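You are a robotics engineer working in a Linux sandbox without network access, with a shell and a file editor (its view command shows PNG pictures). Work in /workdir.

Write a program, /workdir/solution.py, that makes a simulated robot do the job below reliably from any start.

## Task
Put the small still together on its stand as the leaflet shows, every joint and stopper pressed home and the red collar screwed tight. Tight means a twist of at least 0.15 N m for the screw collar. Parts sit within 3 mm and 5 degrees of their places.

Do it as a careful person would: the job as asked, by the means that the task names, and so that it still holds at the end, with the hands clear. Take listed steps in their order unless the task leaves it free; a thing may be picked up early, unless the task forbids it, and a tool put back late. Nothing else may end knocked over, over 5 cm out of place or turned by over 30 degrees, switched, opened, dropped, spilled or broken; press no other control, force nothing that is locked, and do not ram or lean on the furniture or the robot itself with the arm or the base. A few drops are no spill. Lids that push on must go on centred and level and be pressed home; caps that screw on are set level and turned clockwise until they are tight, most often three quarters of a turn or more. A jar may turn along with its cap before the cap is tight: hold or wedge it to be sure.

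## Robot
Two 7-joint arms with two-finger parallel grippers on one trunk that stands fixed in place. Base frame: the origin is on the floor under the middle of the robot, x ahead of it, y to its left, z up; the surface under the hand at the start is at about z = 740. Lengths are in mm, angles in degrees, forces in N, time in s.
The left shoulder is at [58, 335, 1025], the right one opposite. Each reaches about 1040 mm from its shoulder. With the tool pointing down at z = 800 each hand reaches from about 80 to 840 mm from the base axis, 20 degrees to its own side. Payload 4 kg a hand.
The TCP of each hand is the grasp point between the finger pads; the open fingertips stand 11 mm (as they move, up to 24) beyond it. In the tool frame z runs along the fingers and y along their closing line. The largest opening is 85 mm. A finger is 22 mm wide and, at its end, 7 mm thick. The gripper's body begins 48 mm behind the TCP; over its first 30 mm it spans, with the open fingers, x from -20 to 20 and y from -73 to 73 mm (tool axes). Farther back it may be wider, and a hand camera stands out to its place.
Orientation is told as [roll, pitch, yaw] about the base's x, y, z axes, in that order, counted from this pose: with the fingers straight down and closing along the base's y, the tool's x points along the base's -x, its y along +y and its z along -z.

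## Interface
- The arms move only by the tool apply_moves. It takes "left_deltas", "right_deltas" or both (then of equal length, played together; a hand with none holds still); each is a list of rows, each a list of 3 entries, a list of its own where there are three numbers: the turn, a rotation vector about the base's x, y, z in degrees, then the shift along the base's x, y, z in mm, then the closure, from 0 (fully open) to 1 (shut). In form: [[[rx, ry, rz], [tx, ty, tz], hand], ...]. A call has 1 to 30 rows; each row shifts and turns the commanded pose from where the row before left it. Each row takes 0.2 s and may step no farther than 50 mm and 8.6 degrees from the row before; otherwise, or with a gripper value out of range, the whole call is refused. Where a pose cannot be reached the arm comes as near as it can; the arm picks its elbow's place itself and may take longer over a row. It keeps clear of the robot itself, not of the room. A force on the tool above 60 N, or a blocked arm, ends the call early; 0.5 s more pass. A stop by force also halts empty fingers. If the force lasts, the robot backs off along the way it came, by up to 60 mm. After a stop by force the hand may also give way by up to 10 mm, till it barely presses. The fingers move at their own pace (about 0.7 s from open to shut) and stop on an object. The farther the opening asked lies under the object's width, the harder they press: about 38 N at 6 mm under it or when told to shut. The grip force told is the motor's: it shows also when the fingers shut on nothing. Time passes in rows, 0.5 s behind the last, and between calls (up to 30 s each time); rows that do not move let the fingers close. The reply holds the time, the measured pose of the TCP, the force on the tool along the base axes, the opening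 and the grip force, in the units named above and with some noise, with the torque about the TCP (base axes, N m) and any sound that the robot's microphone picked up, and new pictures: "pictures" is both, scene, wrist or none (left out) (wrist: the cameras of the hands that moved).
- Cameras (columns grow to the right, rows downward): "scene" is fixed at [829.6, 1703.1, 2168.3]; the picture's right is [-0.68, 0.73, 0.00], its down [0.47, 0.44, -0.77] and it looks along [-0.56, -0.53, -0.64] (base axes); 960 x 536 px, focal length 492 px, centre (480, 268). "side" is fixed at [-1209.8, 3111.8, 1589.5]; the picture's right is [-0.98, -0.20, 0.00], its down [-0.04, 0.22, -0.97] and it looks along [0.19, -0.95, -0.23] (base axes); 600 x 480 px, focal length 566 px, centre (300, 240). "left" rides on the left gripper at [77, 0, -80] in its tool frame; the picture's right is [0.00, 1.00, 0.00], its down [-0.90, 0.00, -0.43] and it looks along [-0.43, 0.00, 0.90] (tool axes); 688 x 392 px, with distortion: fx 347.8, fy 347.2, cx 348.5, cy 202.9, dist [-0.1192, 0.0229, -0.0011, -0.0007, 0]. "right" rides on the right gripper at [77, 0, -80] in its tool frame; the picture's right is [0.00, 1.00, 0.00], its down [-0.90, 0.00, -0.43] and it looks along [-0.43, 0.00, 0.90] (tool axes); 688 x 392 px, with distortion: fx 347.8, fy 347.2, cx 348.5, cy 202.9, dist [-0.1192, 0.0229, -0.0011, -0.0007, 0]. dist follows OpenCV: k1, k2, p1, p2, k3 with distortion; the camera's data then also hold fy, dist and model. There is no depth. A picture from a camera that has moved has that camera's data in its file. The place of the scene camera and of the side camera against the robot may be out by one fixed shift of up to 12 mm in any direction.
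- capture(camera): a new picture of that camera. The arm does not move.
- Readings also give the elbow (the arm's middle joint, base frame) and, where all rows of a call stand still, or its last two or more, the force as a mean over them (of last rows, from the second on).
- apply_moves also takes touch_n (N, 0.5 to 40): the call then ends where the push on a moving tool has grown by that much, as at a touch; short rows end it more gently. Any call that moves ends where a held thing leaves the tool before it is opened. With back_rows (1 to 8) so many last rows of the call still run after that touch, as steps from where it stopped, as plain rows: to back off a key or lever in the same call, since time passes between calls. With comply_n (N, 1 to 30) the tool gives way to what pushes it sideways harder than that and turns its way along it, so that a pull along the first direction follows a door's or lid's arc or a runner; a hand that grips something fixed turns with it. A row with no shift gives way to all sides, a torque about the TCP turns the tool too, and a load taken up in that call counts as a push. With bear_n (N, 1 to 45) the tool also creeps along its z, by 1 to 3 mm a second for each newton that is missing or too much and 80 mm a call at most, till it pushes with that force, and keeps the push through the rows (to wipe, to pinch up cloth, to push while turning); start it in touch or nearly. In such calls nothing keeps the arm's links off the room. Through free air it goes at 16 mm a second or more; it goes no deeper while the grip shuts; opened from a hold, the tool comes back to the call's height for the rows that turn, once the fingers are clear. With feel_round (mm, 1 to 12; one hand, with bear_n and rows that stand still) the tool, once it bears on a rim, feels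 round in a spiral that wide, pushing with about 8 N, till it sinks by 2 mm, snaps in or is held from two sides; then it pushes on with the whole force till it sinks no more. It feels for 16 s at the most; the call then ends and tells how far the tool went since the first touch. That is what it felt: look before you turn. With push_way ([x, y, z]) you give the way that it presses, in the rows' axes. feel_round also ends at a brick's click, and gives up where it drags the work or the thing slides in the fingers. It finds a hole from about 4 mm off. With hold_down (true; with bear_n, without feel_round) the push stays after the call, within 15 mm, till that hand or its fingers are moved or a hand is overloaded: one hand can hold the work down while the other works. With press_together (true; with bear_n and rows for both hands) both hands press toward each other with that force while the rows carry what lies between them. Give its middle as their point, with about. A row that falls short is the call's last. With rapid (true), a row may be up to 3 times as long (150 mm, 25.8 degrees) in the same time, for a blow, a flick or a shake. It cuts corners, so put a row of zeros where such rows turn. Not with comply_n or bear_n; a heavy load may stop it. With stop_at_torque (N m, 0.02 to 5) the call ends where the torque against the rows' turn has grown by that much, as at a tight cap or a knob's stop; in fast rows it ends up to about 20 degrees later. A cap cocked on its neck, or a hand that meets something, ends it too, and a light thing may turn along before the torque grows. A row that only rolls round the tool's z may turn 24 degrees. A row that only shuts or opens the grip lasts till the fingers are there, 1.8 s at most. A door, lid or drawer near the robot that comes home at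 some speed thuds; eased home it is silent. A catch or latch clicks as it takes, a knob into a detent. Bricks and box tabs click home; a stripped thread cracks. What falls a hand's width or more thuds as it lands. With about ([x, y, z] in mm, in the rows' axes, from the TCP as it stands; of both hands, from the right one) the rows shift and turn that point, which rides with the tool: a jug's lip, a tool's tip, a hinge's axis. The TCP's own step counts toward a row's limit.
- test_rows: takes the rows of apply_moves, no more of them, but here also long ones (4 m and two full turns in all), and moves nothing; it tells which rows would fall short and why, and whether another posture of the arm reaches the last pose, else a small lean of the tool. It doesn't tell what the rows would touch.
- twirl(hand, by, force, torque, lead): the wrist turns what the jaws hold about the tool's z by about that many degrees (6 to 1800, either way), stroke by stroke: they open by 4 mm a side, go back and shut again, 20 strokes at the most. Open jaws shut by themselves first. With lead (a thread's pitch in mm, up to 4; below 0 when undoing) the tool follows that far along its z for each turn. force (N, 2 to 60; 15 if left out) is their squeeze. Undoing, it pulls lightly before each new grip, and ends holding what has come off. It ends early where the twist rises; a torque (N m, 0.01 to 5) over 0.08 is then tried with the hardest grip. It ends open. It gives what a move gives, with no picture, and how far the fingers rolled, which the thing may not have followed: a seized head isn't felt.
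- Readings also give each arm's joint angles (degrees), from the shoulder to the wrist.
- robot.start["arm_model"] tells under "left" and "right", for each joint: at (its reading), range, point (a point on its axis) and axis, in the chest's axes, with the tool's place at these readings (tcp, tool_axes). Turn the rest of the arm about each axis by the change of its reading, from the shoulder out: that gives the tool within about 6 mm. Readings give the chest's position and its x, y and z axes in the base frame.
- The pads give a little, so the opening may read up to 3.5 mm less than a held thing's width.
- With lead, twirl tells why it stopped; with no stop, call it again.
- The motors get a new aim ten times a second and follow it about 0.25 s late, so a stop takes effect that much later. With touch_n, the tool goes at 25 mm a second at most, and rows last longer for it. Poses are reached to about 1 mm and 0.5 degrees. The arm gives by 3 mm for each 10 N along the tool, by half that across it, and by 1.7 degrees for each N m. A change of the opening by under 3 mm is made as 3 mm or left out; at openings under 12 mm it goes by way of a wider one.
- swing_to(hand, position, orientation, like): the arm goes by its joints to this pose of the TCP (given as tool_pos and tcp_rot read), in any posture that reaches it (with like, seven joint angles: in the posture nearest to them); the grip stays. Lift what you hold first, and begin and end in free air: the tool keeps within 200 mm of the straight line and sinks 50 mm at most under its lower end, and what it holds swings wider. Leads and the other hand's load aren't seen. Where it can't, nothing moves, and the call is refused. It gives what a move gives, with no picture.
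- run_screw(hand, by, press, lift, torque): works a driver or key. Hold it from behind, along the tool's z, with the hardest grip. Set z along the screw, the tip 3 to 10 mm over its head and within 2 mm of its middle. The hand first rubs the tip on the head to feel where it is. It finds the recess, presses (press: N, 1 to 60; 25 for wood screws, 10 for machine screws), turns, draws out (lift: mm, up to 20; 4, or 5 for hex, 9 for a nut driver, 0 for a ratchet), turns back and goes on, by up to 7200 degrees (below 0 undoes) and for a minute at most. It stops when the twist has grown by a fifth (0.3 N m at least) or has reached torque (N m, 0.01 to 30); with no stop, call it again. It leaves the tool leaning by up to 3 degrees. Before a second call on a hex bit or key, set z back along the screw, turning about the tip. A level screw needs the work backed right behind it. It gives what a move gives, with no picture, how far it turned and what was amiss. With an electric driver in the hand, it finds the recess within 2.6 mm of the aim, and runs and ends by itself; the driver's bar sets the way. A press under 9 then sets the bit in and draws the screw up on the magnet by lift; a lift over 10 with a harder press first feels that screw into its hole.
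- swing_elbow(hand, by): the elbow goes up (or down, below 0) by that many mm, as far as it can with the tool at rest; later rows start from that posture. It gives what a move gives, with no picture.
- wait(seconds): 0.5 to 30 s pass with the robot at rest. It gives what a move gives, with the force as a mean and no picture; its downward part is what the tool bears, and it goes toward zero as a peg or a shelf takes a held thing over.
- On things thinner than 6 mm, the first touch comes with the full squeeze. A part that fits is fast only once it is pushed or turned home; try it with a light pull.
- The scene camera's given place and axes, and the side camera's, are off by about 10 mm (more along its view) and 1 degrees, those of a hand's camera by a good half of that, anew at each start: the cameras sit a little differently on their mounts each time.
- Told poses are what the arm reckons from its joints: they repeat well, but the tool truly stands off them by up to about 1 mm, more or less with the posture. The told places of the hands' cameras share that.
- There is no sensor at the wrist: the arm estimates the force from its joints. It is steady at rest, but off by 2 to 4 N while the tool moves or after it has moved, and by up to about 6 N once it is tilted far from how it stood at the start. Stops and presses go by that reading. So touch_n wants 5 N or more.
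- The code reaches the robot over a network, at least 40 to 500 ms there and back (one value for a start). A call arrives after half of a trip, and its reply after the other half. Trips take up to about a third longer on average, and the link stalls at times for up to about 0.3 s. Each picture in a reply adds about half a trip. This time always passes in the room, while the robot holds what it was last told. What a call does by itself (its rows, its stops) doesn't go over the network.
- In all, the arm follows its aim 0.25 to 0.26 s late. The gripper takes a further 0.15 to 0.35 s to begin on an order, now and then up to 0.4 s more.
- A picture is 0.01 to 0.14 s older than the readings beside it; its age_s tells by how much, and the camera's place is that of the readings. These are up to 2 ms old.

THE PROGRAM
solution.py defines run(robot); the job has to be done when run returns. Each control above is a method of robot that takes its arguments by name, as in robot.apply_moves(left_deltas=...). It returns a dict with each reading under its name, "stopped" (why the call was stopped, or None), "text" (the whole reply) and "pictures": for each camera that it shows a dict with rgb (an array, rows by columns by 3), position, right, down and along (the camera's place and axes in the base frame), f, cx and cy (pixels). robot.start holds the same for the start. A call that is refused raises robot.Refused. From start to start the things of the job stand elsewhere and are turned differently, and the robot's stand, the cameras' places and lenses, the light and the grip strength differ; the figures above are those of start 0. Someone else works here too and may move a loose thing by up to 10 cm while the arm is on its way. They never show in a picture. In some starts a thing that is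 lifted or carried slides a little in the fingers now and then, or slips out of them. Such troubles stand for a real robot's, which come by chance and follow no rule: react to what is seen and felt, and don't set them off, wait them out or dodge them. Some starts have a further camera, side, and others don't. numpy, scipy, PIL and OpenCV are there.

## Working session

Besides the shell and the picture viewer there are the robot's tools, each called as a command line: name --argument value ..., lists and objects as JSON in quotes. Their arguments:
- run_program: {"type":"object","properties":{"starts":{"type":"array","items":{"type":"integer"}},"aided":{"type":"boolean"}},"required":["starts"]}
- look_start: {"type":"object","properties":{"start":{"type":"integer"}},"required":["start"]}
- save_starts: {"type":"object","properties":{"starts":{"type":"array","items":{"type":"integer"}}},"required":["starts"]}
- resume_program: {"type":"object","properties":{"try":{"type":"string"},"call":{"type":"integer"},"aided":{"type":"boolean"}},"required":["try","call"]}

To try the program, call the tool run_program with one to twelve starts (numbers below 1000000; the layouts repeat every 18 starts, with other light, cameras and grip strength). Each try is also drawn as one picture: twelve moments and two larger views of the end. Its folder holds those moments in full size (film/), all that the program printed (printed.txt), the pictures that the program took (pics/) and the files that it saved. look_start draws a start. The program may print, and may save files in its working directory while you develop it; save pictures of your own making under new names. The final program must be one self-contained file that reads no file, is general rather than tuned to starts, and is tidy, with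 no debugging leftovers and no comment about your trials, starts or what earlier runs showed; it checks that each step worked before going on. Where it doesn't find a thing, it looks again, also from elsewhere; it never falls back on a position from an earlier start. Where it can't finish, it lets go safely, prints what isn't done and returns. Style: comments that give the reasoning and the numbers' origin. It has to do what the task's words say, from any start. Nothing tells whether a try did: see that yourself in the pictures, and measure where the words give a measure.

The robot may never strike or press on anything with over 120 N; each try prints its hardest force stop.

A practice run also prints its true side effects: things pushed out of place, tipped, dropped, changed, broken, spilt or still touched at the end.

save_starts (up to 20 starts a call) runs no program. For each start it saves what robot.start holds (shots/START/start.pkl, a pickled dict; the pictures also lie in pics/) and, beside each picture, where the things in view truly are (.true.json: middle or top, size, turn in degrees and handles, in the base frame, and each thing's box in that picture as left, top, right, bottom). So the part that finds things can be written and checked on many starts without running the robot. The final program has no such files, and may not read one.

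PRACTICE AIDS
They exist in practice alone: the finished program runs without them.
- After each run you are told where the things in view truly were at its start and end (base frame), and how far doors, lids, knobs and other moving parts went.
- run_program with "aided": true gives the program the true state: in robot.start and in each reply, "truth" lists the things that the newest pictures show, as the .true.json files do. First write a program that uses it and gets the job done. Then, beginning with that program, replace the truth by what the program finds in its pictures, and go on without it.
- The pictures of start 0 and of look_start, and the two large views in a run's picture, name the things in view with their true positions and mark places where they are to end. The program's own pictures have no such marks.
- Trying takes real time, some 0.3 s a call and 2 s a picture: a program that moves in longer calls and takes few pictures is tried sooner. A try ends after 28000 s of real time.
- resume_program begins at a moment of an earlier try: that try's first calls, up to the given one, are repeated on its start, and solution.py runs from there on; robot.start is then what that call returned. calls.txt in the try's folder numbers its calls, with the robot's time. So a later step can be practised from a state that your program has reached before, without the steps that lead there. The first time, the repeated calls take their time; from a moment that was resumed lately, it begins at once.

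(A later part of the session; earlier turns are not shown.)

```bash
cd /workdir; cat src/f_motion.py src/g_plan.py
```

```text
# ---------------------------------------------------------------- moving

class Trouble(Exception):
    """A step didn't work out; the text says how."""


class NoWay(Trouble):
    """No free way was found, and nothing has moved."""


def hand_balls(*gaps):
    """The hand at these openings as balls (x, y, z, radius) in the tool frame; the fingertips' corners are sharp."""
    balls = []
    for gap, s in itertools.product(gaps, (1, -1)):
        tip, y = fingertip(gap), gap / 2
        balls += [(x, s * (y + 3.75), tip - z, 3.75) for x in (-7.3, 0, 7.3) for z in (3.75, 11, 18, 26, 34)]
        balls += [(x, s * (y + out), tip - 0.3, 0.3) for x in (-10.7, 0, 10.7) for out in (0.3, 6.8)]
        balls += [(x, s * (y + 9.5), tip - z, 4.5) for x in (-4, 4) for z in (10, 18, 26, 34)]
        balls += [(x, s * (y + out), tip - z, 9) for x in (-11, 0, 11) for out, z in ((9.2, 46), (23, 52))]
        balls += [(x, s * (y + 20 + (85 - gap) * k), tip - z, 12) for x in (-8, 8) for k, z in ((0.1, 68), (0.2, 88))]
    balls += [(x, y, -76, 11) for x in (-9, 9) for y in (-18, 0, 18)]
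    balls += [(0, 0, -z, r) for z, r in ((108, 42), (135, 42), (170, 42), (210, 44), (250, 48))]
    # The camera on its stalk, and the housing that stands out behind it.
    balls += [(80, -10, -95, 20), (80, 10, -95, 20), (53, 0, -110, 13), *((52, y, -150, 24) for y in (-28, 0, 28))]
    return np.array(balls)


def part_balls(name):
    """A part as a row of balls along each of its pieces."""
    return np.array([(*p, max(r.ra, r.rb)) for r in PARTS[name].rods
                     for p in np.linspace(r.a, r.b, 2 + int(np.linalg.norm(r.b - r.a) / 15))])


def room_for(balls, T, solids, far=40.0):
    """The least distance to the solids of the balls, carried by each of the poses."""
    T, best = np.asarray(T), [[]]
    for some in np.array_split(T.reshape(-1, 4, 4), 1 + T.size * len(balls) // 1_000_000):
        best.append((solids.distance(carry(some, balls[:, :3]), far + 50) - balls[:, 3]).min(-1))
    return np.minimum(np.concatenate(best), far).reshape(T.shape[:-2])


def between(T0, T1, share):
    """Poses at these shares of the straight way from T0 to T1."""
    share = np.asarray(share, float)[..., None]
    return pose(turn(share * turn_of(T1[:3, :3] @ T0[:3, :3].T)) @ T0[:3, :3], T0[:3, 3] + share * (T1[:3, 3] - T0[:3, 3]))


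class Arm:
    """One arm with its hand and camera. All poses here are true ones: told poses plus the eye's shift."""
    SWIVELS = np.array([0, 20, -20, 45, -45, 70, -70.0])

    def __init__(self, robot, side):
        self.robot, self.side, self.sign = robot, side, 1 if side == "left" else -1
        self.kin, self.eye = Kinematics(robot.start, side), Eye()
        self.closure, self.holds, self.grip, self.lag = 0.0, None, None, np.zeros(3)
        self.claim = Solids()  # the room that its next moves need
        self.note(robot.start)

    def note(self, reply):
        self.reply, self.told = reply, told_pose(reply, self.side)
        self.q = np.array(reply[self.side + "_joint angles"], float)
        self.gap, self.force = reply[self.side + "_finger_gap"], np.array(reply[self.side + "_wrist_force"])
        return reply

    @property
    def T(self):
        return shifted(self.told, self.eye.shift + self.lag)

    def view(self):
        view = View(self.robot.capture(camera=self.side)["pictures"][self.side], self.eye, self.gap)
        # The told places of tool and camera differ by one shift, which is averaged here.
        self.lag += 0.3 * (view.told[:3, 3] - self.told[:3, 3] - self.lag)
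        return view

    def rows(self, rows, **options):
        rows = [[[float(v) for v in rotation], [float(v) for v in shift], float(self.closure)] for rotation, shift in rows]
        try:
            return self.note(self.robot.apply_moves(**{self.side + "_deltas": rows}, **options))
        except self.robot.Refused as refusal:
            raise Trouble(f"a move was refused: {refusal}") from None

    def move(self, T, step=20.0, **options):
        """Goes straight to T in rows of at most that many mm."""
        rotation, shift = turn_of(T[:3, :3] @ self.T[:3, :3].T), T[:3, 3] - self.T[:3, 3]
        count = int(min(30, max(1, np.ceil(np.linalg.norm(shift) / step), np.ceil(np.linalg.norm(rotation) / 6))))
        return self.rows([(rotation / count, shift / count)] * count, **options)

    def settle(self, T):
        """Goes to T and makes up for what the arm falls short."""
        for _ in range(3):
            self.move(T, step=8)
            if np.linalg.norm(T[:3, 3] - self.T[:3, 3]) < 0.25:
                break

    def feel(self, by, step, force):
        """Shifts the tool till the push on it has grown by that force, and tells whether it did. After
        such a touch the arm lets up."""
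        count = int(np.ceil(np.linalg.norm(by) / step))
        return any(self.rows([((0, 0, 0), by / count)] * min(30, count - done), touch_n=force)["stopped"]
                   for done in range(0, count, 30))

    def set_gap(self, gap):
        self.closure = float(np.clip(1 - gap / OPEN, 0, 1))
        return self.rows([((0, 0, 0), (0, 0, 0))])

    def swing(self, q, T=None):
        """Goes by the joints to q, in pieces short enough for swing_to to keep to that line."""
        q0, count = self.q, int(np.ceil(np.abs(q - self.q).max() / 60 + 1e-6))
        for i in range(1, count + 1):
            like = q0 + (q - q0) * i / count
            goal = shifted(T, -self.eye.shift - self.lag) if T is not None and i == count else self.kin.forward(like)[0]
            try:
                self.note(self.robot.swing_to(hand=self.side, position=goal[:3, 3].tolist(), orientation=told_angles(goal),
                                              like=like.tolist()))
            except self.robot.Refused as refusal:
                raise Trouble(f"a swing was refused: {refusal}") from None
            if self.reply["stopped"]:
                raise Trouble(f"the {self.side} arm was stopped: {self.reply['stopped']}")

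    def solids(self, *without, q=None):
        """The arm as it stands, or as it would in the posture q."""
        T, joints, _ = self.kin.forward(self.q if q is None else q)
        T, joints = self.T if q is None else T, joints[[1, 3, 5]]
        links = [Solids.cylinder(a - 50 * unit(b - a), b + 50 * unit(b - a), 55) for a, b in zip(joints, joints[1:])]
        held = [PARTS[self.holds].solids.at(T @ self.grip)] if self.holds not in (None, *without) else []
        camera = Solids.union([Solids.box((35, -22, -118), (97, 22, -78)), Solids.box((30, -44, -170), (72, 44, -130))])
        return Solids.union([*links, hand_solids(self.gap).at(T), camera.at(T), *held])

    def sweep(self, q, way):
        """All that the arm takes up as it goes through these poses from the posture q."""
        return Solids.union(self.solids(q=(q := self.kin.follow(q, T)[0])) for T in way)

    def balls(self):
        """The hand and what it holds."""
        if not self.holds:
            return hand_balls(self.gap)
        held = part_balls(self.holds)
        return np.concatenate([hand_balls(self.gap), np.c_[carry(self.grip, held[:, :3]), held[:, 3]]])

    def link_room(self, q, solids):
        """The least distance of upper arm and forearm to the solids, and of the hand to the arm's own foot."""
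        T, points, _ = self.kin.forward(q)
        share = np.linspace(0.25, 1, 4)[:, None]
        links = np.concatenate([points[..., [i], :] + share * (points[..., [i + 2], :] - points[..., [i], :]) for i in (1, 3)], -2)
        foot = Solids.cylinder(self.kin.shoulder - 300 * Z, self.kin.shoulder + 80 * Z, 70)
        own = foot.distance(carry(T, [(0, 0, z) for z in (0, -100, -200, -300)])).min(-1) - 60
        return np.minimum(solids.distance(links, 160).min(-1) - 55, own)

    def room(self, q, solids):
        """The least distance of the whole arm to the solids in each posture, counted up to 40 mm."""
        return np.minimum(room_for(self.balls(), self.kin.forward(q)[0], solids), self.link_room(q, solids) - 10)

    def strain(self, T):
        """A quick guess at the cost that reach() would find for each pose."""
        swivel, flip = (a.ravel() for a in np.meshgrid(self.SWIVELS, (1, -1)))
        q, ok = self.kin.postures(T[..., None, :, :], swivel, flip)
        return np.where(ok & (self.kin.slack(q) > 9), np.abs(swivel) / 30 + self.awkward(q), np.inf).min(-1)

    def awkward(self, q):
        # Near a joint's end the arm would swing its elbow out by itself; a straight wrist spins.
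        return np.maximum(0, 30 - self.kin.slack(q)) / 6 + np.maximum(0, 25 - np.abs(q[..., 5])) / 5

    def reach(self, ways, solids):
        """For each way (n x k poses, gone through by straight moves) the best posture at its first pose,
        and that posture's cost, which is infinite where there is none."""
        swivel, flip = (a.ravel() for a in np.meshgrid(self.SWIVELS, (1, -1)))
        q, ok = self.kin.postures(ways[:, :1], swivel, flip)
        way, kind = np.nonzero(ok)
        cost, now = np.abs(swivel[kind]) / 30, q[way, kind]
        first = now = self.kin.follow(now, ways[way, 0])[0] if len(way) else now
        for k in range(ways.shape[1] if len(way) else 0):
            now, fine = self.kin.follow(now, ways[way, k])
            slack, room = self.kin.slack(now), self.link_room(now, solids)
            hard = self.awkward(now) + np.maximum(0, 70 - room) / 20
            cost = cost + np.where(fine & (slack > 9) & (room > 30), hard / ways.shape[1], np.inf)
        costs = np.full(ok.shape, np.inf)
        costs[way, kind], q[way, kind] = cost, first
        best = np.arange(len(q)), np.argmin(costs + np.abs(q - self.q).sum(-1) / 400, 1)
        return q[best], costs[best]

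    def path(self, goal, solids):
        """Postures that lead to the goal by straight lines in the joints, clear of the solids."""
        ends = np.array([self.q, goal])
        spare = np.minimum(self.room(ends, solids) - 2, 25)

        def free(a, b):
            q = np.linspace(a, b, 2 + int(np.abs(b - a).max() / 1.5))
            # 25 mm are kept, but less near an end that has less itself.
            need = np.minimum(25, (spare + 0.8 * np.abs(q[:, None] - ends).max(-1)).min(-1))
            return np.all(self.room(q[::6], solids) >= need[::6]) and np.all(self.room(q, solids) >= need)
        if free(*ends):
            return [goal]
        # A tree grows from either end, mostly toward postures with the hand raised, till the two meet.
        random, trees = np.random.default_rng(0), [[(q, None)] for q in ends]
        for attempt in range(400):
            tree, other = trees[attempt % 2], trees[1 - attempt % 2]
            aim = ends[0] + random.uniform(-0.1, 1.1) * (ends[1] - ends[0]) + random.normal(0, 8 + attempt / 8, 7)
            aim = np.clip(aim - [0, random.uniform(0, 25), 0, 0, 0, 0, 0], self.kin.low + 10, self.kin.high - 10)
            near = min(tree, key=lambda node: np.linalg.norm(node[0] - aim))
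            aim = near[0] + (aim - near[0]) * min(1, random.uniform(15, 70) / np.abs(aim - near[0]).max())
            if self.kin.slack(aim) > 5 and free(near[0], aim):
                tree.append((aim, near))
                meet = min(other, key=lambda node: np.linalg.norm(node[0] - aim))
                if free(aim, meet[0]):
                    break
        else:
            raise NoWay(f"no free way for the {self.side} arm")

        def trail(node):
            return [node[0], *trail(node[1])] if node else []
        steps = trail(tree[-1])[::-1] + trail(meet)
        steps, short = steps if tree is trees[0] else steps[::-1], []
        while len(steps) > 1:
            steps = steps[next(i for i in range(len(steps) - 1, 0, -1) if i == 1 or free(steps[0], steps[i])):]
            short.append(steps[0])
        return short

    def travel(self, q, T, solids):
        *on_the_way, _ = self.path(q, solids)
        for step in on_the_way:
            self.swing(step)
        self.swing(q, T)


# ---------------------------------------------------------------- choosing grasps
# Costs have no unit: 1 is about as bad as a tool that leans by 60 degrees, or 8 mm less room than one would like.

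BACK = 50.0  # how far a hand starts behind its grasp, and lifts a part before it carries it
HOVER = 10.0  # a part is lined up this far above the mouth that it goes into


@dataclass
class Grasps:
    """Tool poses in a part's frame, with the width held, the opening on the way there and a cost."""
    T: np.ndarray
    width: np.ndarray
    opening: np.ndarray
    cost: np.ndarray

    def __getitem__(self, which):
        return Grasps(self.T[which], self.width[which], self.opening[which], self.cost[which])

    def by_size(self):
        for width, opening in set(zip(self.width, self.opening)):
            yield width, opening, np.flatnonzero((self.width == width) & (self.opening == opening))


@dataclass
class Move:
    """A way to take a part from where it is to the pose goal."""
    arm: Arm
    grasp: Grasps
    goal: np.ndarray
    cost: float


def distinct(T):
    """The different ones among the poses, and which of these each pose is."""
    keys = np.round(T[..., :3, :].reshape(-1, 12) + 0.003, 2) @ np.sqrt(np.arange(2.5, 14))
    _, first, which = np.unique(keys, return_index=True, return_inverse=True)
    return T.reshape(-1, 4, 4)[first], which.reshape(T.shape[:-2])


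def across(length, width):
    """Grasps that close along y on a handle that runs up the z axis, and their costs. Each slants against
    the handle, which at some place crosses the pads' middle line at some depth behind their tips."""
    tip = fingertip(width)
    slant, place, depth, flip = (a.ravel() for a in np.meshgrid(
        np.radians(np.arange(0, 181, 15)), np.arange(length + 6, -7, -max(3.0, length / 9)), (1, 4, 8, 12, 17), (1, -1)))
    z = -np.stack([np.sin(slant), 0 * slant, np.cos(slant)], -1)
    G = distinct(pose(frame(z, np.cross(np.outer(flip, Y), z)), np.outer(place, Z) - (tip - depth)[:, None] * z))[0]
    x, _, behind = np.moveaxis(carry(inverse(G), np.outer(np.arange(0.25, length, 0.5), Z)) - tip * Z, -1, 0)
    touch = (np.abs(x) < 10.5) & (behind < -0.5) & (behind > -36)
    line = 0.5 * touch.sum(1)
    # A long line of touch in the pads' outer half holds best.
    off = np.hypot(*(np.sum(touch * v, 1) / (2 * line + 1e-9) for v in (x, behind + 11)))
    return G[line > 3.9], (np.maximum(0, 16 - line) / 8 + off / 15)[line > 3.9]


def grasps(name, T):
    """All grasps of a part at T that come from above and close within 30 degrees of level."""
    shape, handles, found = PARTS[name], [], []
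    for r in (shape.rods[k] for k in HANDLES[name]):
        up = T[2, :3] if angle_between(T[2, :3], r.b - r.a) % 172 > 8 else X
        handles.append((pose(frame(r.b - r.a, up), r.a) @ spin(np.arange(0, 360, 15.0)), np.linalg.norm(r.b - r.a),
                        r.ra + r.rb, 1.5 * (r.ra != r.rb or r.b[0] == 45)))
    if name in ENDS:
        low, high, radius = ENDS[name]
        up = unit(T[2, :3] * (1, 1, 0) + 1e-6 * X)
        handles.append((pose(frame(up, np.cross(Z, up)), (low + high) / 2 * Z - radius * up) @ spin(np.array([0, 180.0])),
                        2 * radius, high - low, 1.0))
    for frames, length, width, dislike in handles:
        G, cost = across(length, width)
        G = frames[:, None] @ G
        lever = np.linalg.norm(carry(G, [(0, 0, fingertip(width) - 11)])[..., 0, :] - shape.middle, axis=-1)
        roll, down = np.abs(T[2] @ G)[..., 1], -(T[2] @ G)[..., 2]
        able, cost = (roll < 0.53) & (down > -0.1), cost + dislike + lever / 80 + 2 * roll
        # The fingers come 6 mm off either side, or where there is no room for that, 3 mm.
        found += [(G[able], np.full(able.sum(), width), np.full(able.sum(), width + spare), cost[able] + extra)
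                  for spare, extra in ((12, 0.0), (6, 1.5))]
    return Grasps(*(np.concatenate(column) for column in zip(*found)))


def tilt_cost(tool_z):
    return (np.degrees(np.arccos(np.clip(-tool_z, -1, 1))) / 60) ** 2


def pick_way(T):
    """The tool's poses on the way to the grasp T and up from it."""
    return np.array([*(T @ pose(p=-back * Z) for back in (BACK, 30, 15, 6, 0)), *(shifted(T, up * Z) for up in (10, 25, BACK))])


def place_way(T, rise):
    """The tool's poses on the way down to T from that much higher, and back out from there."""
    return np.array([*(shifted(T, up * Z) for up in np.linspace(rise, 0, 6)), *(T @ pose(p=-back * Z) for back in (6, 15, 30, BACK))])


class Planner:
    """Finds out how a part can be moved among the other things."""

    def __init__(self, name, arms, bench, things):
        self.name, self.arms, self.bench, self.things = name, arms, bench, things

    def costs(self, grasps, places):
        """For each arm, grasp and pose of the part, what it costs to have the hand there."""
        costs = np.full((len(self.arms), len(grasps.T), len(places)), np.inf)
        for width, opening, some in grasps.by_size():
            T, which = distinct(places @ grasps.T[some, None])
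            balls, cost = hand_balls(width, opening), np.full((len(self.arms), len(T)), np.inf)
            able = np.flatnonzero(room_for(balls, T, self.bench, 5) > 1.0)
            room = room_for(balls, T[able], self.things, 12)
            able, room = able[room > 0.8], room[room > 0.8]
            # An arm that reaches over to the other side crowds the other arm.
            cost[:, able] = [arm.strain(T[able]) + np.maximum(0, -arm.sign * T[able, 1, 3]) / 250 for arm in self.arms]
            cost[:, able] += (12 - room) / 8 + tilt_cost(T[able, 2, 2])
            costs[:, some] = cost[:, which]
        return costs

    def batches(self, T, goals):
        """The grasps that the hand can make on the part itself, the most promising first, each batch
        with the least that a move by one of them can cost."""
        every = grasps(self.name, T)
        ups = np.unique(np.round(goals[:, 2, :3], 2), axis=0)
        least = every.cost + tilt_cost(every.T[:, :3, 2] @ T[2, :3]) + tilt_cost(every.T[:, :3, 2] @ ups.T).min(1)
        for batch in np.split(np.argsort(least), 300 * 2 ** np.arange(8)):
            some = every[batch]
            able = np.zeros(len(batch), bool)
            for width, opening, i in some.by_size():
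                i = i[room_for(hand_balls(width), T @ some.T[i], self.bench, 5) > 1.0]
                able[i] = room_for(hand_balls(width + 1.5, opening), some.T[i], PARTS[self.name].solids, 5) > 0
            if able.any():
                yield some[able], least[batch[0]]

    def guess(self, starts, goals, worst=9.0):
        """For each of several starts that differ by place and heading alone, about what a move from there costs."""
        best = np.full(len(starts), np.inf)
        for some, least in self.batches(starts[0], goals):
            if least + 1 > min(worst, np.median(best), best.min() + 2):
                break
            costs = some.cost + self.costs(some, goals).min(2)
            few = np.argsort(costs.min(0))[:200]
            best = np.minimum(best, (costs[:, few, None] + self.costs(some[few], starts)).min((0, 1)))
        return best

    def move(self, T, goals, rise, dislike=0.0, worst=16.0):
        """The cheapest Move from T to one of the goals, coming down from rise above it, or None."""
        best = Move(None, None, None, worst)
        for some, least in self.batches(T, goals):
            if least + 1 + np.min(dislike) > best.cost:
                break
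            first = some.cost + self.costs(some, T[None])[..., 0]
            able = (first < best.cost).any(0)
            costs = first[:, able, None] + self.costs(some[able], goals) + dislike
            for _ in range(40):
                if costs.min(initial=np.inf) > best.cost:
                    break
                best = min(best, self.try_cheapest(costs, some[able], T, goals, rise), key=lambda move: move.cost)
        return best if best.arm else None

    def by_way_of(self, T, places, rise, dislike, goals, last_rise, worst):
        """The cheapest Move to one of these places from which another leads on to the goals, or None.
        Its cost is that of both."""
        onward, sure = self.guess(places, goals), np.zeros(len(places), bool)
        for _ in range(8):
            move = self.move(T, places, rise, dislike + onward, worst)
            if not move:
                return None
            k = np.argmin(np.abs(places - move.goal).sum((1, 2)))
            if sure[k]:
                return move
            then = self.move(move.goal, goals, last_rise)
            sure[k], extra = True, then.cost - onward[k] if then else np.inf
            if extra < 1:
                return move
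            # Places with the same heading are most likely as much worse than they seemed.
            alike = np.abs(places - move.goal)[:, :3, :3].max((1, 2)) < 0.01
            onward += np.where(alike & ~sure, min(extra, 6), 0)
            onward[k] += extra
        return None

    def try_cheapest(self, costs, some, T, goals, rise):
        """Goes through the whole ways of the cheapest entry in costs, and takes it out."""
        a, g, k = np.unravel_index(np.argmin(costs), costs.shape)
        move, grasp = Move(self.arms[a], some[g], goals[k], costs[a, g, k]), some.T[g]
        world = Solids.union([self.bench, self.things])
        for at, way, empty, others in ((T, pick_way(T @ grasp), slice(5), T[None]),
                                       (goals[k], place_way(goals[k] @ grasp, rise), slice(6, None), goals)):
            clear = min(room_for(hand_balls(some.opening[g]), way[empty], Solids.union([world, PARTS[self.name].solids.at(at)])).min(),
                        room_for(hand_balls(some.width[g]), way, world).min()) > 0.5
            extra = max(0, move.arm.reach(way[None], world)[1][0] - move.arm.strain(at @ grasp)) if clear else np.inf
            move.cost += extra
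            if extra > 0.5:
                # What is wrong with this pose is most likely wrong with those right beside it, too.
                apart = np.abs((others @ some.T[:, None] - at @ grasp) * (60, 60, 60, 1)).max((-1, -2))
                costs[a] += np.where(apart < (12 if clear else 2), extra, 0)
        costs[a, g, k] = np.inf
        return move
```

```bash
cd /workdir; cat src/h_bench.py src/i_job.py; cat tmp/dbg.py
```

```text
# ---------------------------------------------------------------- knowing what is where

TABLE = 740.0  # told by the task; the stand's height puts it right
AT_REST = doubt(3, 10, 10, 1.5)  # a part that rests as it usually does
MAST = Solids.box((-160, -110, 0), (60, 110, 1700))


def room_round(stand):
    """The bench with the walls ahead and on the right and the next table on the left. The stand is bolted
    to the bench's middle; these distances from it are measured."""
    boxes = [((-320, -612, -700), (447, 602, 0)), ((-900, -900, -700), (700, -612, 1500)),
             ((447, -900, -700), (700, 900, 1500)), ((-900, 602, -700), (700, 1200, 60))]
    return Solids.union([*(Solids.box(stand + low, stand + high) for low, high in boxes), MAST])


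class Bench:
    """The two arms and what they know of the things before them."""

    def __init__(self, robot):
        self.arms = [Arm(robot, side) for side in SIDES]
        self.places, self.fitted = {}, []
        # Till the stand is found, all that the parts, the leaflet or the wall might take up is avoided.
        self.room = Solids.union([Solids.box((200, -700, 0), (1100, 700, TABLE + 160)), MAST,
                                  Solids.box((880, -330, 0), (1100, 330, TABLE + 270)),
                                  Solids.box((-300, -900, 0), (1100, -550, 2000))])

    @property
    def table(self):
        return self.places["stand"][2, 3]

    def other(self, arm):
        return self.arms[arm is self.arms[0]]

    def things(self, *without):
        return Solids.union(SHAPES[name].solids.at(T) for name, T in self.places.items() if name not in without)

    def world(self, arm, *without):
        """All that this arm has to keep clear of."""
        return Solids.union([self.room, self.things(*without), self.other(arm).solids(), self.other(arm).claim])

    def screens(self, name):
        """The things that may hide this one's edges; a little smaller, so that what rests on them shows."""
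        things = self.things(name)
        return Solids(things.T, things.half - 1.5, things.round)

    def view(self, arm):
        view, other = arm.view(), self.other(arm)
        view.other_arm = other.solids(other.holds)
        return view

    def go(self, arm, way):
        """Brings an arm to the first of these poses, in a posture from which it can go through them all,
        and has the other arm make room for that."""
        way, other = np.reshape(way, (-1, 4, 4)), self.other(arm)
        q, cost = arm.reach(way[None], Solids.union([self.room, self.things()]))
        if not np.isfinite(cost[0]):
            raise NoWay(f"the {arm.side} arm can't reach its place")
        arm.claim, other.claim = arm.sweep(q[0], way[[0, len(way) // 2, -1]]), Solids()
        if other.room(other.q, arm.claim) < 40:
            self.park(other)
        try:
            arm.travel(q[0], way[0], self.world(arm))
        except NoWay:
            self.park(other)
            arm.travel(q[0], way[0], self.world(arm))

    def park(self, arm):
        """Takes an arm out of the way, high up on its own side."""
        spots = np.array([(340, 370, 1100), (200, 440, 1130), (520, 430, 1200), (120, 470, 1300)]) * (1, arm.sign, 1)
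        T = pose(turn(np.outer(np.arange(0, 360, 45.0), Z))[:, None] @ turn([[0, 0, 0], [0, -30, 0], [0, -20, 0], [0, -70, 0]]) @ TOOL_DOWN, spots)
        T, world = T.reshape(-1, 4, 4), Solids.union([self.room, self.things(), self.other(arm).solids()])
        q, cost = arm.reach(T[:, None], world)
        cost += np.abs(q - arm.q).max(1) / 40 + np.arange(len(T)) % 4 / 2 + (40 - arm.room(q, world)) / 2
        cost += (40 - arm.room(q, self.other(arm).claim)) / 2
        if np.abs(q[np.argmin(cost)] - arm.q).max() > 10:
            arm.travel(q[np.argmin(cost)], T[np.argmin(cost)], world)

    def overlook(self, spots):
        """Pictures straight down on these spots from 410 mm, or from higher up where the still is in the way."""
        views = []
        for arm in self.arms:
            self.park(self.other(arm))
            for x, y in (spot for spot in spots if (spot[1] > 0) == (arm.sign > 0)):
                high = [pose(frame(-Z, -Y), (x, y, TABLE + up)) @ inverse(arm.eye.mount) for up in (410, 480, 550)]
                for T in (T for T in high if room_for(arm.balls(), T, self.world(arm)) > 15):
                    with contextlib.suppress(NoWay):
                        self.go(arm, T)
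                        views.append(self.view(arm))
                        break
        return views

    def survey(self):
        """Pictures of the whole bench; each spot shows in two or more."""
        return self.overlook([(x, side * y) for side in (1, -1)
                              for x, y in ((380, 130), (610, 130), (820, 150), (820, 370), (610, 370), (380, 370))])

    def volume(self, views, low=None, high=None):
        """Sorts the views' pixels by colour, leaving out those of the fixtures that have it themselves."""
        stand = self.places["stand"][:3, 3]
        for view in views:
            view.classify(Solids.box(stand + (-320, -603, -40), stand + (440, 600, -2)))
            for name in FIXTURES.keys() & self.places.keys():
                own = {"stand": ("white", "black"), "leaflet": COLOURS}.get(name, ("brown",))
                view.unknown[view.cover(FIXTURES[name].solids.at(self.places[name]))] |= sum(1 << COLOURS.index(c) for c in own)
        return Volume(views, stand[:2] - (320, 605) if low is None else low, stand[:2] + (445, 605) if high is None else high)

    def get_to_know(self):
        """Finds out how the cameras sit and where the fixtures and the parts are."""
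        fingers = []
        for arm in self.arms:
            self.park(arm)
            for gap in (OPEN, 50, 17, OPEN):
                arm.set_gap(gap)
                fingers.append(arm.view())
            rough_mount(fingers[-1])
        calibrate(fingers, [])
        views = self.survey()
        for view in views:
            view.classify(Solids.box((280, -500, TABLE - 40), (980, 500, TABLE - 2)))
        volume = Volume(views, (300, -400), (760, 400))
        for name, shape in FIXTURES.items():
            found = search(shape, volume, [pose(p=(0, 0, TABLE + 4.5 * (name == "leaflet")))], doubt(0.02, 5, 10, 3),
                           None, np.arange(-20, 21, 2.0))
            if not found:
                raise Trouble(f"the {name} wasn't found")
            self.places[name] = found[0][1]
            volume = self.volume(views)
        self.places = dict(zip(FIXTURES, calibrate(fingers + views, [(FIXTURES[name], self.places[name]) for name in FIXTURES])))
        self.room = room_round(self.places["stand"][:3, 3])
        self.find(PARTS, self.volume(views))

    def find(self, names, volume, rests=usual_rests):
        """Looks for these parts anew, wherever no other thing is known to be."""
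        for name in names:
            self.places.pop(name, None)
        candidates = [(score, name, T) for name in names
                      for score, T in search(PARTS[name], volume, rests(name, self.table), AT_REST, self.screens(name))]
        for name, (score, T) in share_out(candidates, self.things("wide rack", "long rack")).items():
            self.places[name] = T

    def look(self, arm, points, count, *about, lowest=25):
        """Close pictures of these points on the things named in about, from well different sides."""
        points, views = np.asarray(points, float), []
        middle = (points.min(0) + points.max(0)) / 2
        size = np.linalg.norm(points - middle, axis=1).max()
        bearing, rise, far, roll = (a.ravel() for a in np.meshgrid(
            np.arange(0, 360, 15.0), (lowest, lowest + 15, lowest + 30), max(175, 2.3 * size) * np.array([1, 1.25, 1.55]), (0, 90, 180, 270.0)))
        out = np.cos(np.radians(rise))[:, None] * level(bearing) + np.sin(np.radians(rise))[:, None] * Z
        cameras = pose(frame(-out, np.cross(Z, out)), middle + far[:, None] * out) @ spin(roll)
        tools, world, arm.claim = cameras @ inverse(arm.eye.mount), self.world(arm), Solids()
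        # Rays go to a ring round each point; white behind a point makes frosted glass hard to see.
        ends = (points[:, None] + 9 * level(np.arange(0, 360, 60.0))).reshape(-1, 3)
        eyes = cameras[:, None, :3, 3]
        hidden = Solids.union([self.things(*about), self.other(arm).solids(*about)]).cross(ends + 12 * unit(eyes - ends), eyes).mean(1)
        white = Solids.union(FIXTURES[name].solids.at(self.places[name]) for name in ("stand", "leaflet"))
        cost = 8 * hidden + white.cross(ends, ends + 900 * unit(ends - eyes)).mean(1) + far / 60 + (rise - lowest) / 40
        cost += np.where(room_for(arm.balls(), tools, world) > 22, arm.strain(tools), np.inf)
        while len(views) < count and np.isfinite(cost.min()):
            near = np.linalg.norm(tools[:, :3, 3] - arm.T[:3, 3], axis=1) / 500
            best = np.argsort(cost + near)[:min(12, np.isfinite(cost).sum())]
            q, strain = arm.reach(tools[best, None], world)
            cost[best] += np.maximum(0, strain - arm.strain(tools[best]))
            k = np.argmin((cost + near)[best] + np.abs(q - arm.q).max(1) / 150)
            if cost[best[k]] < cost.min() + 1.5:
                with contextlib.suppress(NoWay):
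                    arm.travel(q[k], tools[best[k]], Solids.union([self.room, self.things(), self.other(arm).solids()]))
                    views.append(self.view(arm))
                    # The next line of sight should cross this one at 60 to 120 degrees.
                    cost += np.maximum(0, np.abs(out @ out[best[k]]) - 0.5) * 14
                cost[best[k]] = np.inf
        return views

    def measure(self, name, T, views, sure, tries=np.eye(4)[None]):
        """The pose near T that fits the views best and how well it does, from 0 to 1. tries are other
        poses to start from, in the thing's own frame."""
        shape, screens = SHAPES[name], self.screens(name)
        found, agree, seen = fit(shape, T @ tries, views, sure, screens, (7, 5, 4, 3, 2, 2))
        off = twist(found, T, shape.middle)
        score = agree.sum(1) / (seen.sum(1) + 6)
        best = np.argmax(score / (1 + np.einsum("ni,ij,nj->n", off, sure, off) / 100))
        return found[best], score[best]


# ---------------------------------------------------------------- doing the job

IN_STILL = doubt(0.5, 3, 2, 1.5)
STANDING = ("heating block", "cork mat", "flask", "cooling block", "receiver", "sleeve", "bridge", "stopper", "plug", "bush", "collar")


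def upright(T):
    """The pose with the same origin and heading whose z is straight up."""
    return pose(frame(Z, T[:3, 0]), T[:3, 3])


def at_rest(name, T, table):
    """The usual rest that T is near to, at T's place and heading; or T itself if there is none."""
    middle = PARTS[name].middle
    for rest in usual_rests(name, table):
        if name not in BRANCHED:
            # A round part is rolled about its axis till the same side is up.
            rest = rest @ spin(heading(rest[2, :3]) - heading(T[2, :3]))
        off = angle_between(rest[2, :3], T[2, :3])
        if off < 4.5 and abs((carry(T, [middle]) - carry(rest, [middle]))[0, 2]) < 2.5:
            R = turn(off * unit(np.cross(T[:3, :3] @ rest[2, :3], Z))) @ T[:3, :3]
            return pose(R, np.append(carry(T, [middle])[0, :2], carry(rest, [middle])[0, 2]) - R @ middle)
    return T


class Job(Bench):
    def planner(self, name, *without):
        return Planner(name, self.arms, self.room, self.things(name, *without))

    def goals(self, step):
        """The poses in which the fingers may let go of the part."""
        seat = carry(self.places[step.base], [step.seat])[0] + step.short * Z
        return pose(turn(np.outer(np.arange(0, 360, 15.0) if step.yaw is None else [step.yaw], Z)), seat)

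    def free_spots(self, name):
        """Two places on either side where a part and a hand have most room, within easy reach."""
        grid = np.array([(x, y, self.table + 10) for x in range(340, 661, 20) for y in range(-480, 481, 20)])
        stand = self.places["stand"][:3, 3]
        room = np.minimum(self.things(name).distance(grid), np.minimum(grid[:, 0] - stand[0] + 320, grid[:, 1] - stand[1] + 560))
        worth, spots = np.minimum(room, 150) - np.hypot(grid[:, 0] - 460, np.abs(grid[:, 1]) - 260) / 8, []
        for side in (1, -1, 1, -1):
            spots.append(grid[np.argmax(np.where(side * grid[:, 1] > 0, worth, -np.inf))] * (1, 1, 0))
            worth[np.linalg.norm(grid[:, :2] - spots[-1][:2], axis=1) < 120] = -1e3
        return np.array(spots)

    def stopovers(self, step):
        """Sets of poses where the part can be put down to be taken up in another way, each with its cost."""
        name, T, sets = step.name, self.places[step.name], []
        rests = usual_rests(name, self.table)
        now = [rest for rest in rests if name not in BRANCHED and abs(rest[2, 2] - T[2, 2]) < 0.1]
        ways = [(rest, 0.0) for rest in rests[1:] if rest[2, 2] < 0.5 and (name not in BRANCHED or rest[2, :3] @ T[2, :3] > 0.8)]
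        if name in STANDING:
            ways.append((rests[name == "bridge"], 0.5))
        for rest, cost in ways[:3]:
            turned = spin(np.arange(0, 360, 30.0)) @ shifted(rest, -carry(rest, [PARTS[name].middle])[0] * (1, 1, 0))
            places = shifted(turned[:, None], self.free_spots(name)).reshape(-1, 4, 4)
            room = room_for(part_balls(name), places, self.things(name))
            sets.append((places[room > 15], cost + (40 - room[room > 15]) / 25, HOVER))
        if name in ("adaptor", "condenser"):
            places = self.goals(step)[0] @ spin(np.arange(15, 360, 15.0))
            sets.append((places[room_for(part_balls(name)[np.abs(part_balls(name)[:, 0]) > 25], places, self.things(name)) > 5],
                         0.0, step.depth + HOVER))
        return sets

    def plan(self, step):
        """The next Move for this step and whether it brings the part to its seat."""
        planner, T, goals = self.planner(step.name), self.places[step.name], self.goals(step)
        last_rise = step.depth - step.short + HOVER
        best = direct = planner.move(T, goals, last_rise)
        if not direct or direct.cost > 6:
            for places, cost, rise in self.stopovers(step):
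                if len(places):
                    best = planner.by_way_of(T, places, rise, 1.5 + cost, goals, last_rise, best.cost - 1 if best else 25.0) or best
        if not best:
            raise Trouble(f"no way was found to take the {step.name}")
        return best, best is direct

    def pick(self, name, move):
        arm, grasp = move.arm, move.grasp
        arm.set_gap(grasp.opening)
        self.go(arm, pick_way(self.places[name] @ grasp.T))
        views = []
        for back in (14, 0):
            views.append(self.view(arm))
            T, score = self.measure(name, self.places[name], views, doubt(2, 6, 5, 1))
            T = at_rest(name, T, self.table)
            say("  seen", name, score, carry(T, [PARTS[name].middle]) - carry(self.places[name], [PARTS[name].middle]), off(name, T))
            if score < 0.2:
                raise Trouble(f"the {name} isn't where it was")
            self.places[name] = T
            if arm.move(T @ grasp.T @ pose(p=-back * Z), step=5 if back else 2, touch_n=10)["stopped"]:
                raise Trouble(f"the hand met something on its way to the {name}")
        arm.set_gap(max(0, grasp.width - 15))
        say("  grip", arm.gap, grasp.width, arm.reply[arm.side + "_grip_force"], arm.force)
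        if not -4.5 < arm.gap - grasp.width < 3:
            raise Trouble(f"the fingers didn't get hold of the {name}")
        grip = inverse(arm.T) @ self.places.pop(name)
        arm.holds, arm.grip = name, shifted(grip, -(grip @ grasp.T)[1, 3] * Y)
        arm.move(shifted(arm.T, BACK * Z), step=8)

    def in_hand(self, arm, views):
        """Measures how the part sits in the fingers, which it may have slid through."""
        name, grasp = arm.holds, inverse(arm.grip)
        # Between flat pads a part can turn about their closing line and slide along them, and little else.
        R = block_diag(arm.T[:3, :3], arm.T[:3, :3])
        sure = R @ np.diag(1 / np.array([*np.radians([1.5, 3, 1.5]), 3, 2, 3]) ** 2) @ R.T
        if name in BRANCHED:
            axis = np.append((arm.T @ arm.grip)[:3, 2], np.zeros(3))
            sure = np.linalg.inv(np.linalg.inv(sure) + np.radians(5) ** 2 * np.outer(axis, axis))
        T, score = self.measure(name, arm.T @ arm.grip, views, sure)
        if score < 0.4:
            slides = [(0, 0, 0), (7, 0, 0), (-7, 0, 0), (0, 0, 7), (0, 0, -7)]
            tries = np.array([grasp @ pose(turn(angle * Y), slide) @ arm.grip for angle in (0, 9, -9) for slide in slides])
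            T, score = self.measure(name, arm.T @ arm.grip, views, sure, tries)
        say("  held", score, twist(T, arm.T @ arm.grip, (0, 0, 0)) * np.repeat([57.3, 1], 3), off(name, T))
        if score < 0.2:
            raise Trouble(f"the {name} can't be seen in the fingers")
        arm.grip = inverse(arm.T) @ T
        return T

    def line_up(self, arm, step, goal):
        """Brings the held part over its seat, as the other hand's camera sees them both. Gives the tool's
        pose with the part at its seat."""
        rise = step.depth + HOVER
        self.go(arm, place_way(goal @ inverse(arm.grip), rise - step.short))
        T = arm.T @ arm.grip
        views = self.look(self.other(arm), [*carry(T, PARTS[step.name].marks), T[:3, 3] - (HOVER + 15) * Z], 2, step.name, step.base)
        T = self.in_hand(arm, views)
        base, score = self.measure(step.base, self.places[step.base], views, doubt(0.02, 0.2, 2, 1) if step.base == "stand" else IN_STILL)
        say("  base", score, twist(base, self.places[step.base], step.seat) * np.repeat([57.3, 1], 3), off(step.base, base))
        mouth = carry(base, [np.add(step.seat, step.depth * Z)])[0]
        seated = pose((goal if step.name in BRANCHED else upright(T))[:3, :3], mouth - step.depth * Z) @ inverse(arm.grip)
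        arm.settle(shifted(seated, rise * Z))
        return seated

    def lower(self, arm, T, step, force):
        """Goes down toward T till it meets that force; gives how far above T it then is."""
        arm.feel((T[2, 3] - arm.T[2, 3]) * Z, step, force)
        say("  low", arm.T[2, 3] - T[2, 3], arm.force, (arm.reply["stopped"] or "")[20:70])
        return arm.T[2, 3] - T[2, 3]

    def profile(self, arm, zero, most=30, pull=True):
        still, out, sunk = [((0, 0, 0), (0, 0, 0))] * 2, [], 0
        def go(d):
            r = arm.rows([((0, 0, 0), (0, 0, -d))] + still)
            out.append("%.1f:%.0f" % (arm.T[2, 3] - zero, arm.force[2]))
        for i in range(22):
            go(1.0)
            sunk += 1
            if arm.force[2] > most or arm.reply["stopped"]:
                break
        say("  press", " ".join(out), arm.force)
        out.clear()
        for i in range(6):
            go(-max(1, arm.force[2] / 6))
            if arm.force[2] < 3:
                break
        if pull:
            go(-1.5), go(-1.5), go(-1.5)
            go(4.5)
        say("  pull", " ".join(out), arm.force)

    def from_above(self, name, height, width, opening, tilts):
        """An arm and a pose of its tool with the fingertips at that height on a fitted part's axis."""
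        R = (turn(np.outer(np.arange(0, 360, 15.0), Z))[:, None] @ turn(np.outer(tilts, Y)) @ TOOL_DOWN).reshape(-1, 3, 3)
        T = upright(self.places[name]) @ pose(R, height * Z - fingertip(width) * R[:, :, 2])
        ways = np.array([[shifted(t, up * Z) for up in (22, 12, 0)] for t in T])
        cost = (20 - room_for(hand_balls(opening), ways[:, :2], self.things(), 20).min(1)) / 8 + 4 * tilt_cost(T[:, 2, 2])
        costs = np.array([arm.reach(ways, Solids.union([self.room, self.things()]))[1] + cost for arm in self.arms])
        a, k = np.unravel_index(np.argmin(costs), costs.shape)
        say("  above", self.arms[a].side, costs[a, k], angle_between(T[k, :3, 2], -Z))
        self.arms[a].set_gap(opening)
        self.go(self.arms[a], ways[k])
        return self.arms[a], T[k]

    def let_go(self, arm, opening):
        self.places[arm.holds], arm.holds = arm.T @ arm.grip, None
        arm.set_gap(opening)
        arm.move(arm.T @ pose(p=-BACK * Z), step=8)
        arm.claim = Solids()

    def put_down(self, name, move):
        arm = move.arm
        self.go(arm, place_way(move.goal @ inverse(arm.grip), HOVER + 10))
        self.in_hand(arm, [self.view(arm), *self.look(self.other(arm), carry(arm.T @ arm.grip, PARTS[name].marks), 1, name)])
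        T = move.goal @ inverse(arm.grip)
        arm.settle(shifted(T, 6 * Z))
        self.lower(arm, shifted(T, -3 * Z), 0.7, 5)
        self.let_go(arm, move.grasp.opening)
        self.places[name] = move.goal

    def do(self, step):
        for _ in range(3):
            move, final = self.plan(step)
            say(step.name, move.arm.side, final, move.cost, move.goal[:3, 3], "tilts", angle_between((self.places[step.name] @ move.grasp.T)[:3, 2], -Z), angle_between((move.goal @ move.grasp.T)[:3, 2], -Z))
            self.pick(step.name, move)
            arm = move.arm
            if move.goal[2, 3] < self.table + 18:
                self.put_down(step.name, move)
                continue
            seated = self.line_up(arm, step, move.goal)
            arm.move(shifted(seated, (step.depth + 3) * Z), step=4)
            left = self.lower(arm, shifted(seated, (step.short or -3) * Z), 1 if step.depth < 50 else 2, 6)
            if final and not step.short:
                self.profile(arm, seated[2, 3], 8 if step.name == "collar" else 28, step.name != "collar")
            self.let_go(arm, move.grasp.opening)
            T = self.places[step.name]
            self.places[step.name] = pose(upright(T)[:3, :3], carry(self.places[step.base], [step.seat])[0])
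            if step.name == "bush":
                arm, T = self.from_above("bush", 14, 0, 0, (0, 15, -15))
                self.lower(arm, shifted(T, -2 * Z), 1.5, 6)
                self.profile(arm, T[2, 3], 25, False)
                arm.move(shifted(arm.T, 20 * Z))
            if step.name == "collar":
                arm, T = self.from_above("collar", 8, 26, 38, (0,))
                arm.move(T, step=5)
                for i in range(3):
                    arm.note(arm.robot.twirl(hand=arm.side, by=540, force=25, torque=0.25, lead=2))
                    say("  twirl", arm.T[:3, 3] - T[:3, 3], [l for l in arm.reply["text"].split("\n") if not l.startswith(("left", "right", "chest", "clock"))], list(arm.reply)[-8:])
                    if arm.reply["stopped"]:
                        break
                arm.set_gap(40)
                arm.move(shifted(arm.T, 22 * Z))
            T = self.places[step.name]
            views = self.look(self.other(arm), carry(T, PARTS[step.name].marks), 1, step.name, step.base)
            T, score = self.measure(step.name, T, views, doubt(0.5, 3, 1, 4))
            say("  after", score, (inverse(self.places[step.base]) @ T)[:3, 3], angle_between(T[:3, 2], Z), heading(T[:3, 0]), off(step.name, T))
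            if final:
                self.fitted.append(step.name)
                return


def run(robot):
    job = Job(robot)
    job.get_to_know()
    for name in PARTS:
        if name in job.places:
            job.places[name] = at_rest(name, job.places[name], job.table)
    for step in STEPS:
        try:
            job.do(step)
        except Trouble as trouble:
            say("!!", trouble)
            if any(arm.holds for arm in job.arms):
                raise

import pickle,time,re
TRUE={"heating block":"heating block","cork mat":"cork mat","flask":"boiling flask","cooling block":"cooling block","column":"fractionating column","receiver":"graduated receiver","gauze":"copper gauze roll","adaptor":"vent adaptor","sleeve":"lagging sleeve","condenser":"coil condenser","drying tube":"drying tube","bridge":"still bridge","plug":"vent plug","bush":"sealing bush","stopper":"joint stopper","collar":"screw collar","thermometer":"stem thermometer"}
TRUTH={};CALLS=[0];JOB=[]
np.set_printoptions(precision=1,suppress=True,linewidth=200)
def say(*a):
    t=' '.join('%.2f'%x if isinstance(x,(float,np.floating)) else re.sub(r'\s+',' ',str(x)).replace('[ ','[') for x in a if x is not None)
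    with open('say.txt','a') as f: f.write('%d %s\n'%(CALLS[0],t))
def off(name,T):
    t=TRUTH.get(TRUE.get(name))
    if t: return 'err%s t%s'%(carry(T,[PARTS[name].middle])[0]-t['centre'],t.get('tilt'))
def sound(arm):
    return ' '.join('%s=%s'%(k,v) for k,v in arm.reply.items() if 'sound' in k or 'hear' in k) or None
class Spy:
    def __init__(s,r): s.r=r;s.start=r.start;s.Refused=r.Refused
    def __getattr__(s,n):
        def f(**k):
            r=getattr(s.r,n)(**k);CALLS[0]+=1
            tr=r.get('truth') or []
            for t in (tr['things'] if isinstance(tr,dict) else tr): TRUTH[t['name']]=t
            with open('text.txt','a') as f: f.write('#%d %s %s\n%s\n'%(CALLS[0],n,{a:b for a,b in k.items() if 'deltas' not in a},r['text']))
            return r
        return f
_view=Arm.view
def view(self):
    v=_view(self)
    if JOB:
        j=JOB[0];v.call=CALLS[0]
        pickle.dump(dict(side=self.side,lens=v.lens,told=v.told,gap=v.gap,grey=self.eye.grey,mount=self.eye.mount,shift=self.eye.shift,places=dict(j.places),truth=dict(TRUTH),jpg=cv2.imencode('.png',v.rgb)[1],
            arms=[(a.T,a.q,a.gap,a.holds,a.grip) for a in j.arms]),open('v%04d.pkl'%CALLS[0],'wb'))
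    return v
Arm.view=view
_init=Job.__init__
def init(self,robot): _init(self,robot);JOB.append(self)
Job.__init__=init
_run=run
def run(robot):
    import traceback
    try: _run(Spy(robot))
    except Exception: say(traceback.format_exc());print(traceback.format_exc()[-600:])
    print('cpu',round(time.process_time()),'calls',CALLS[0])
```

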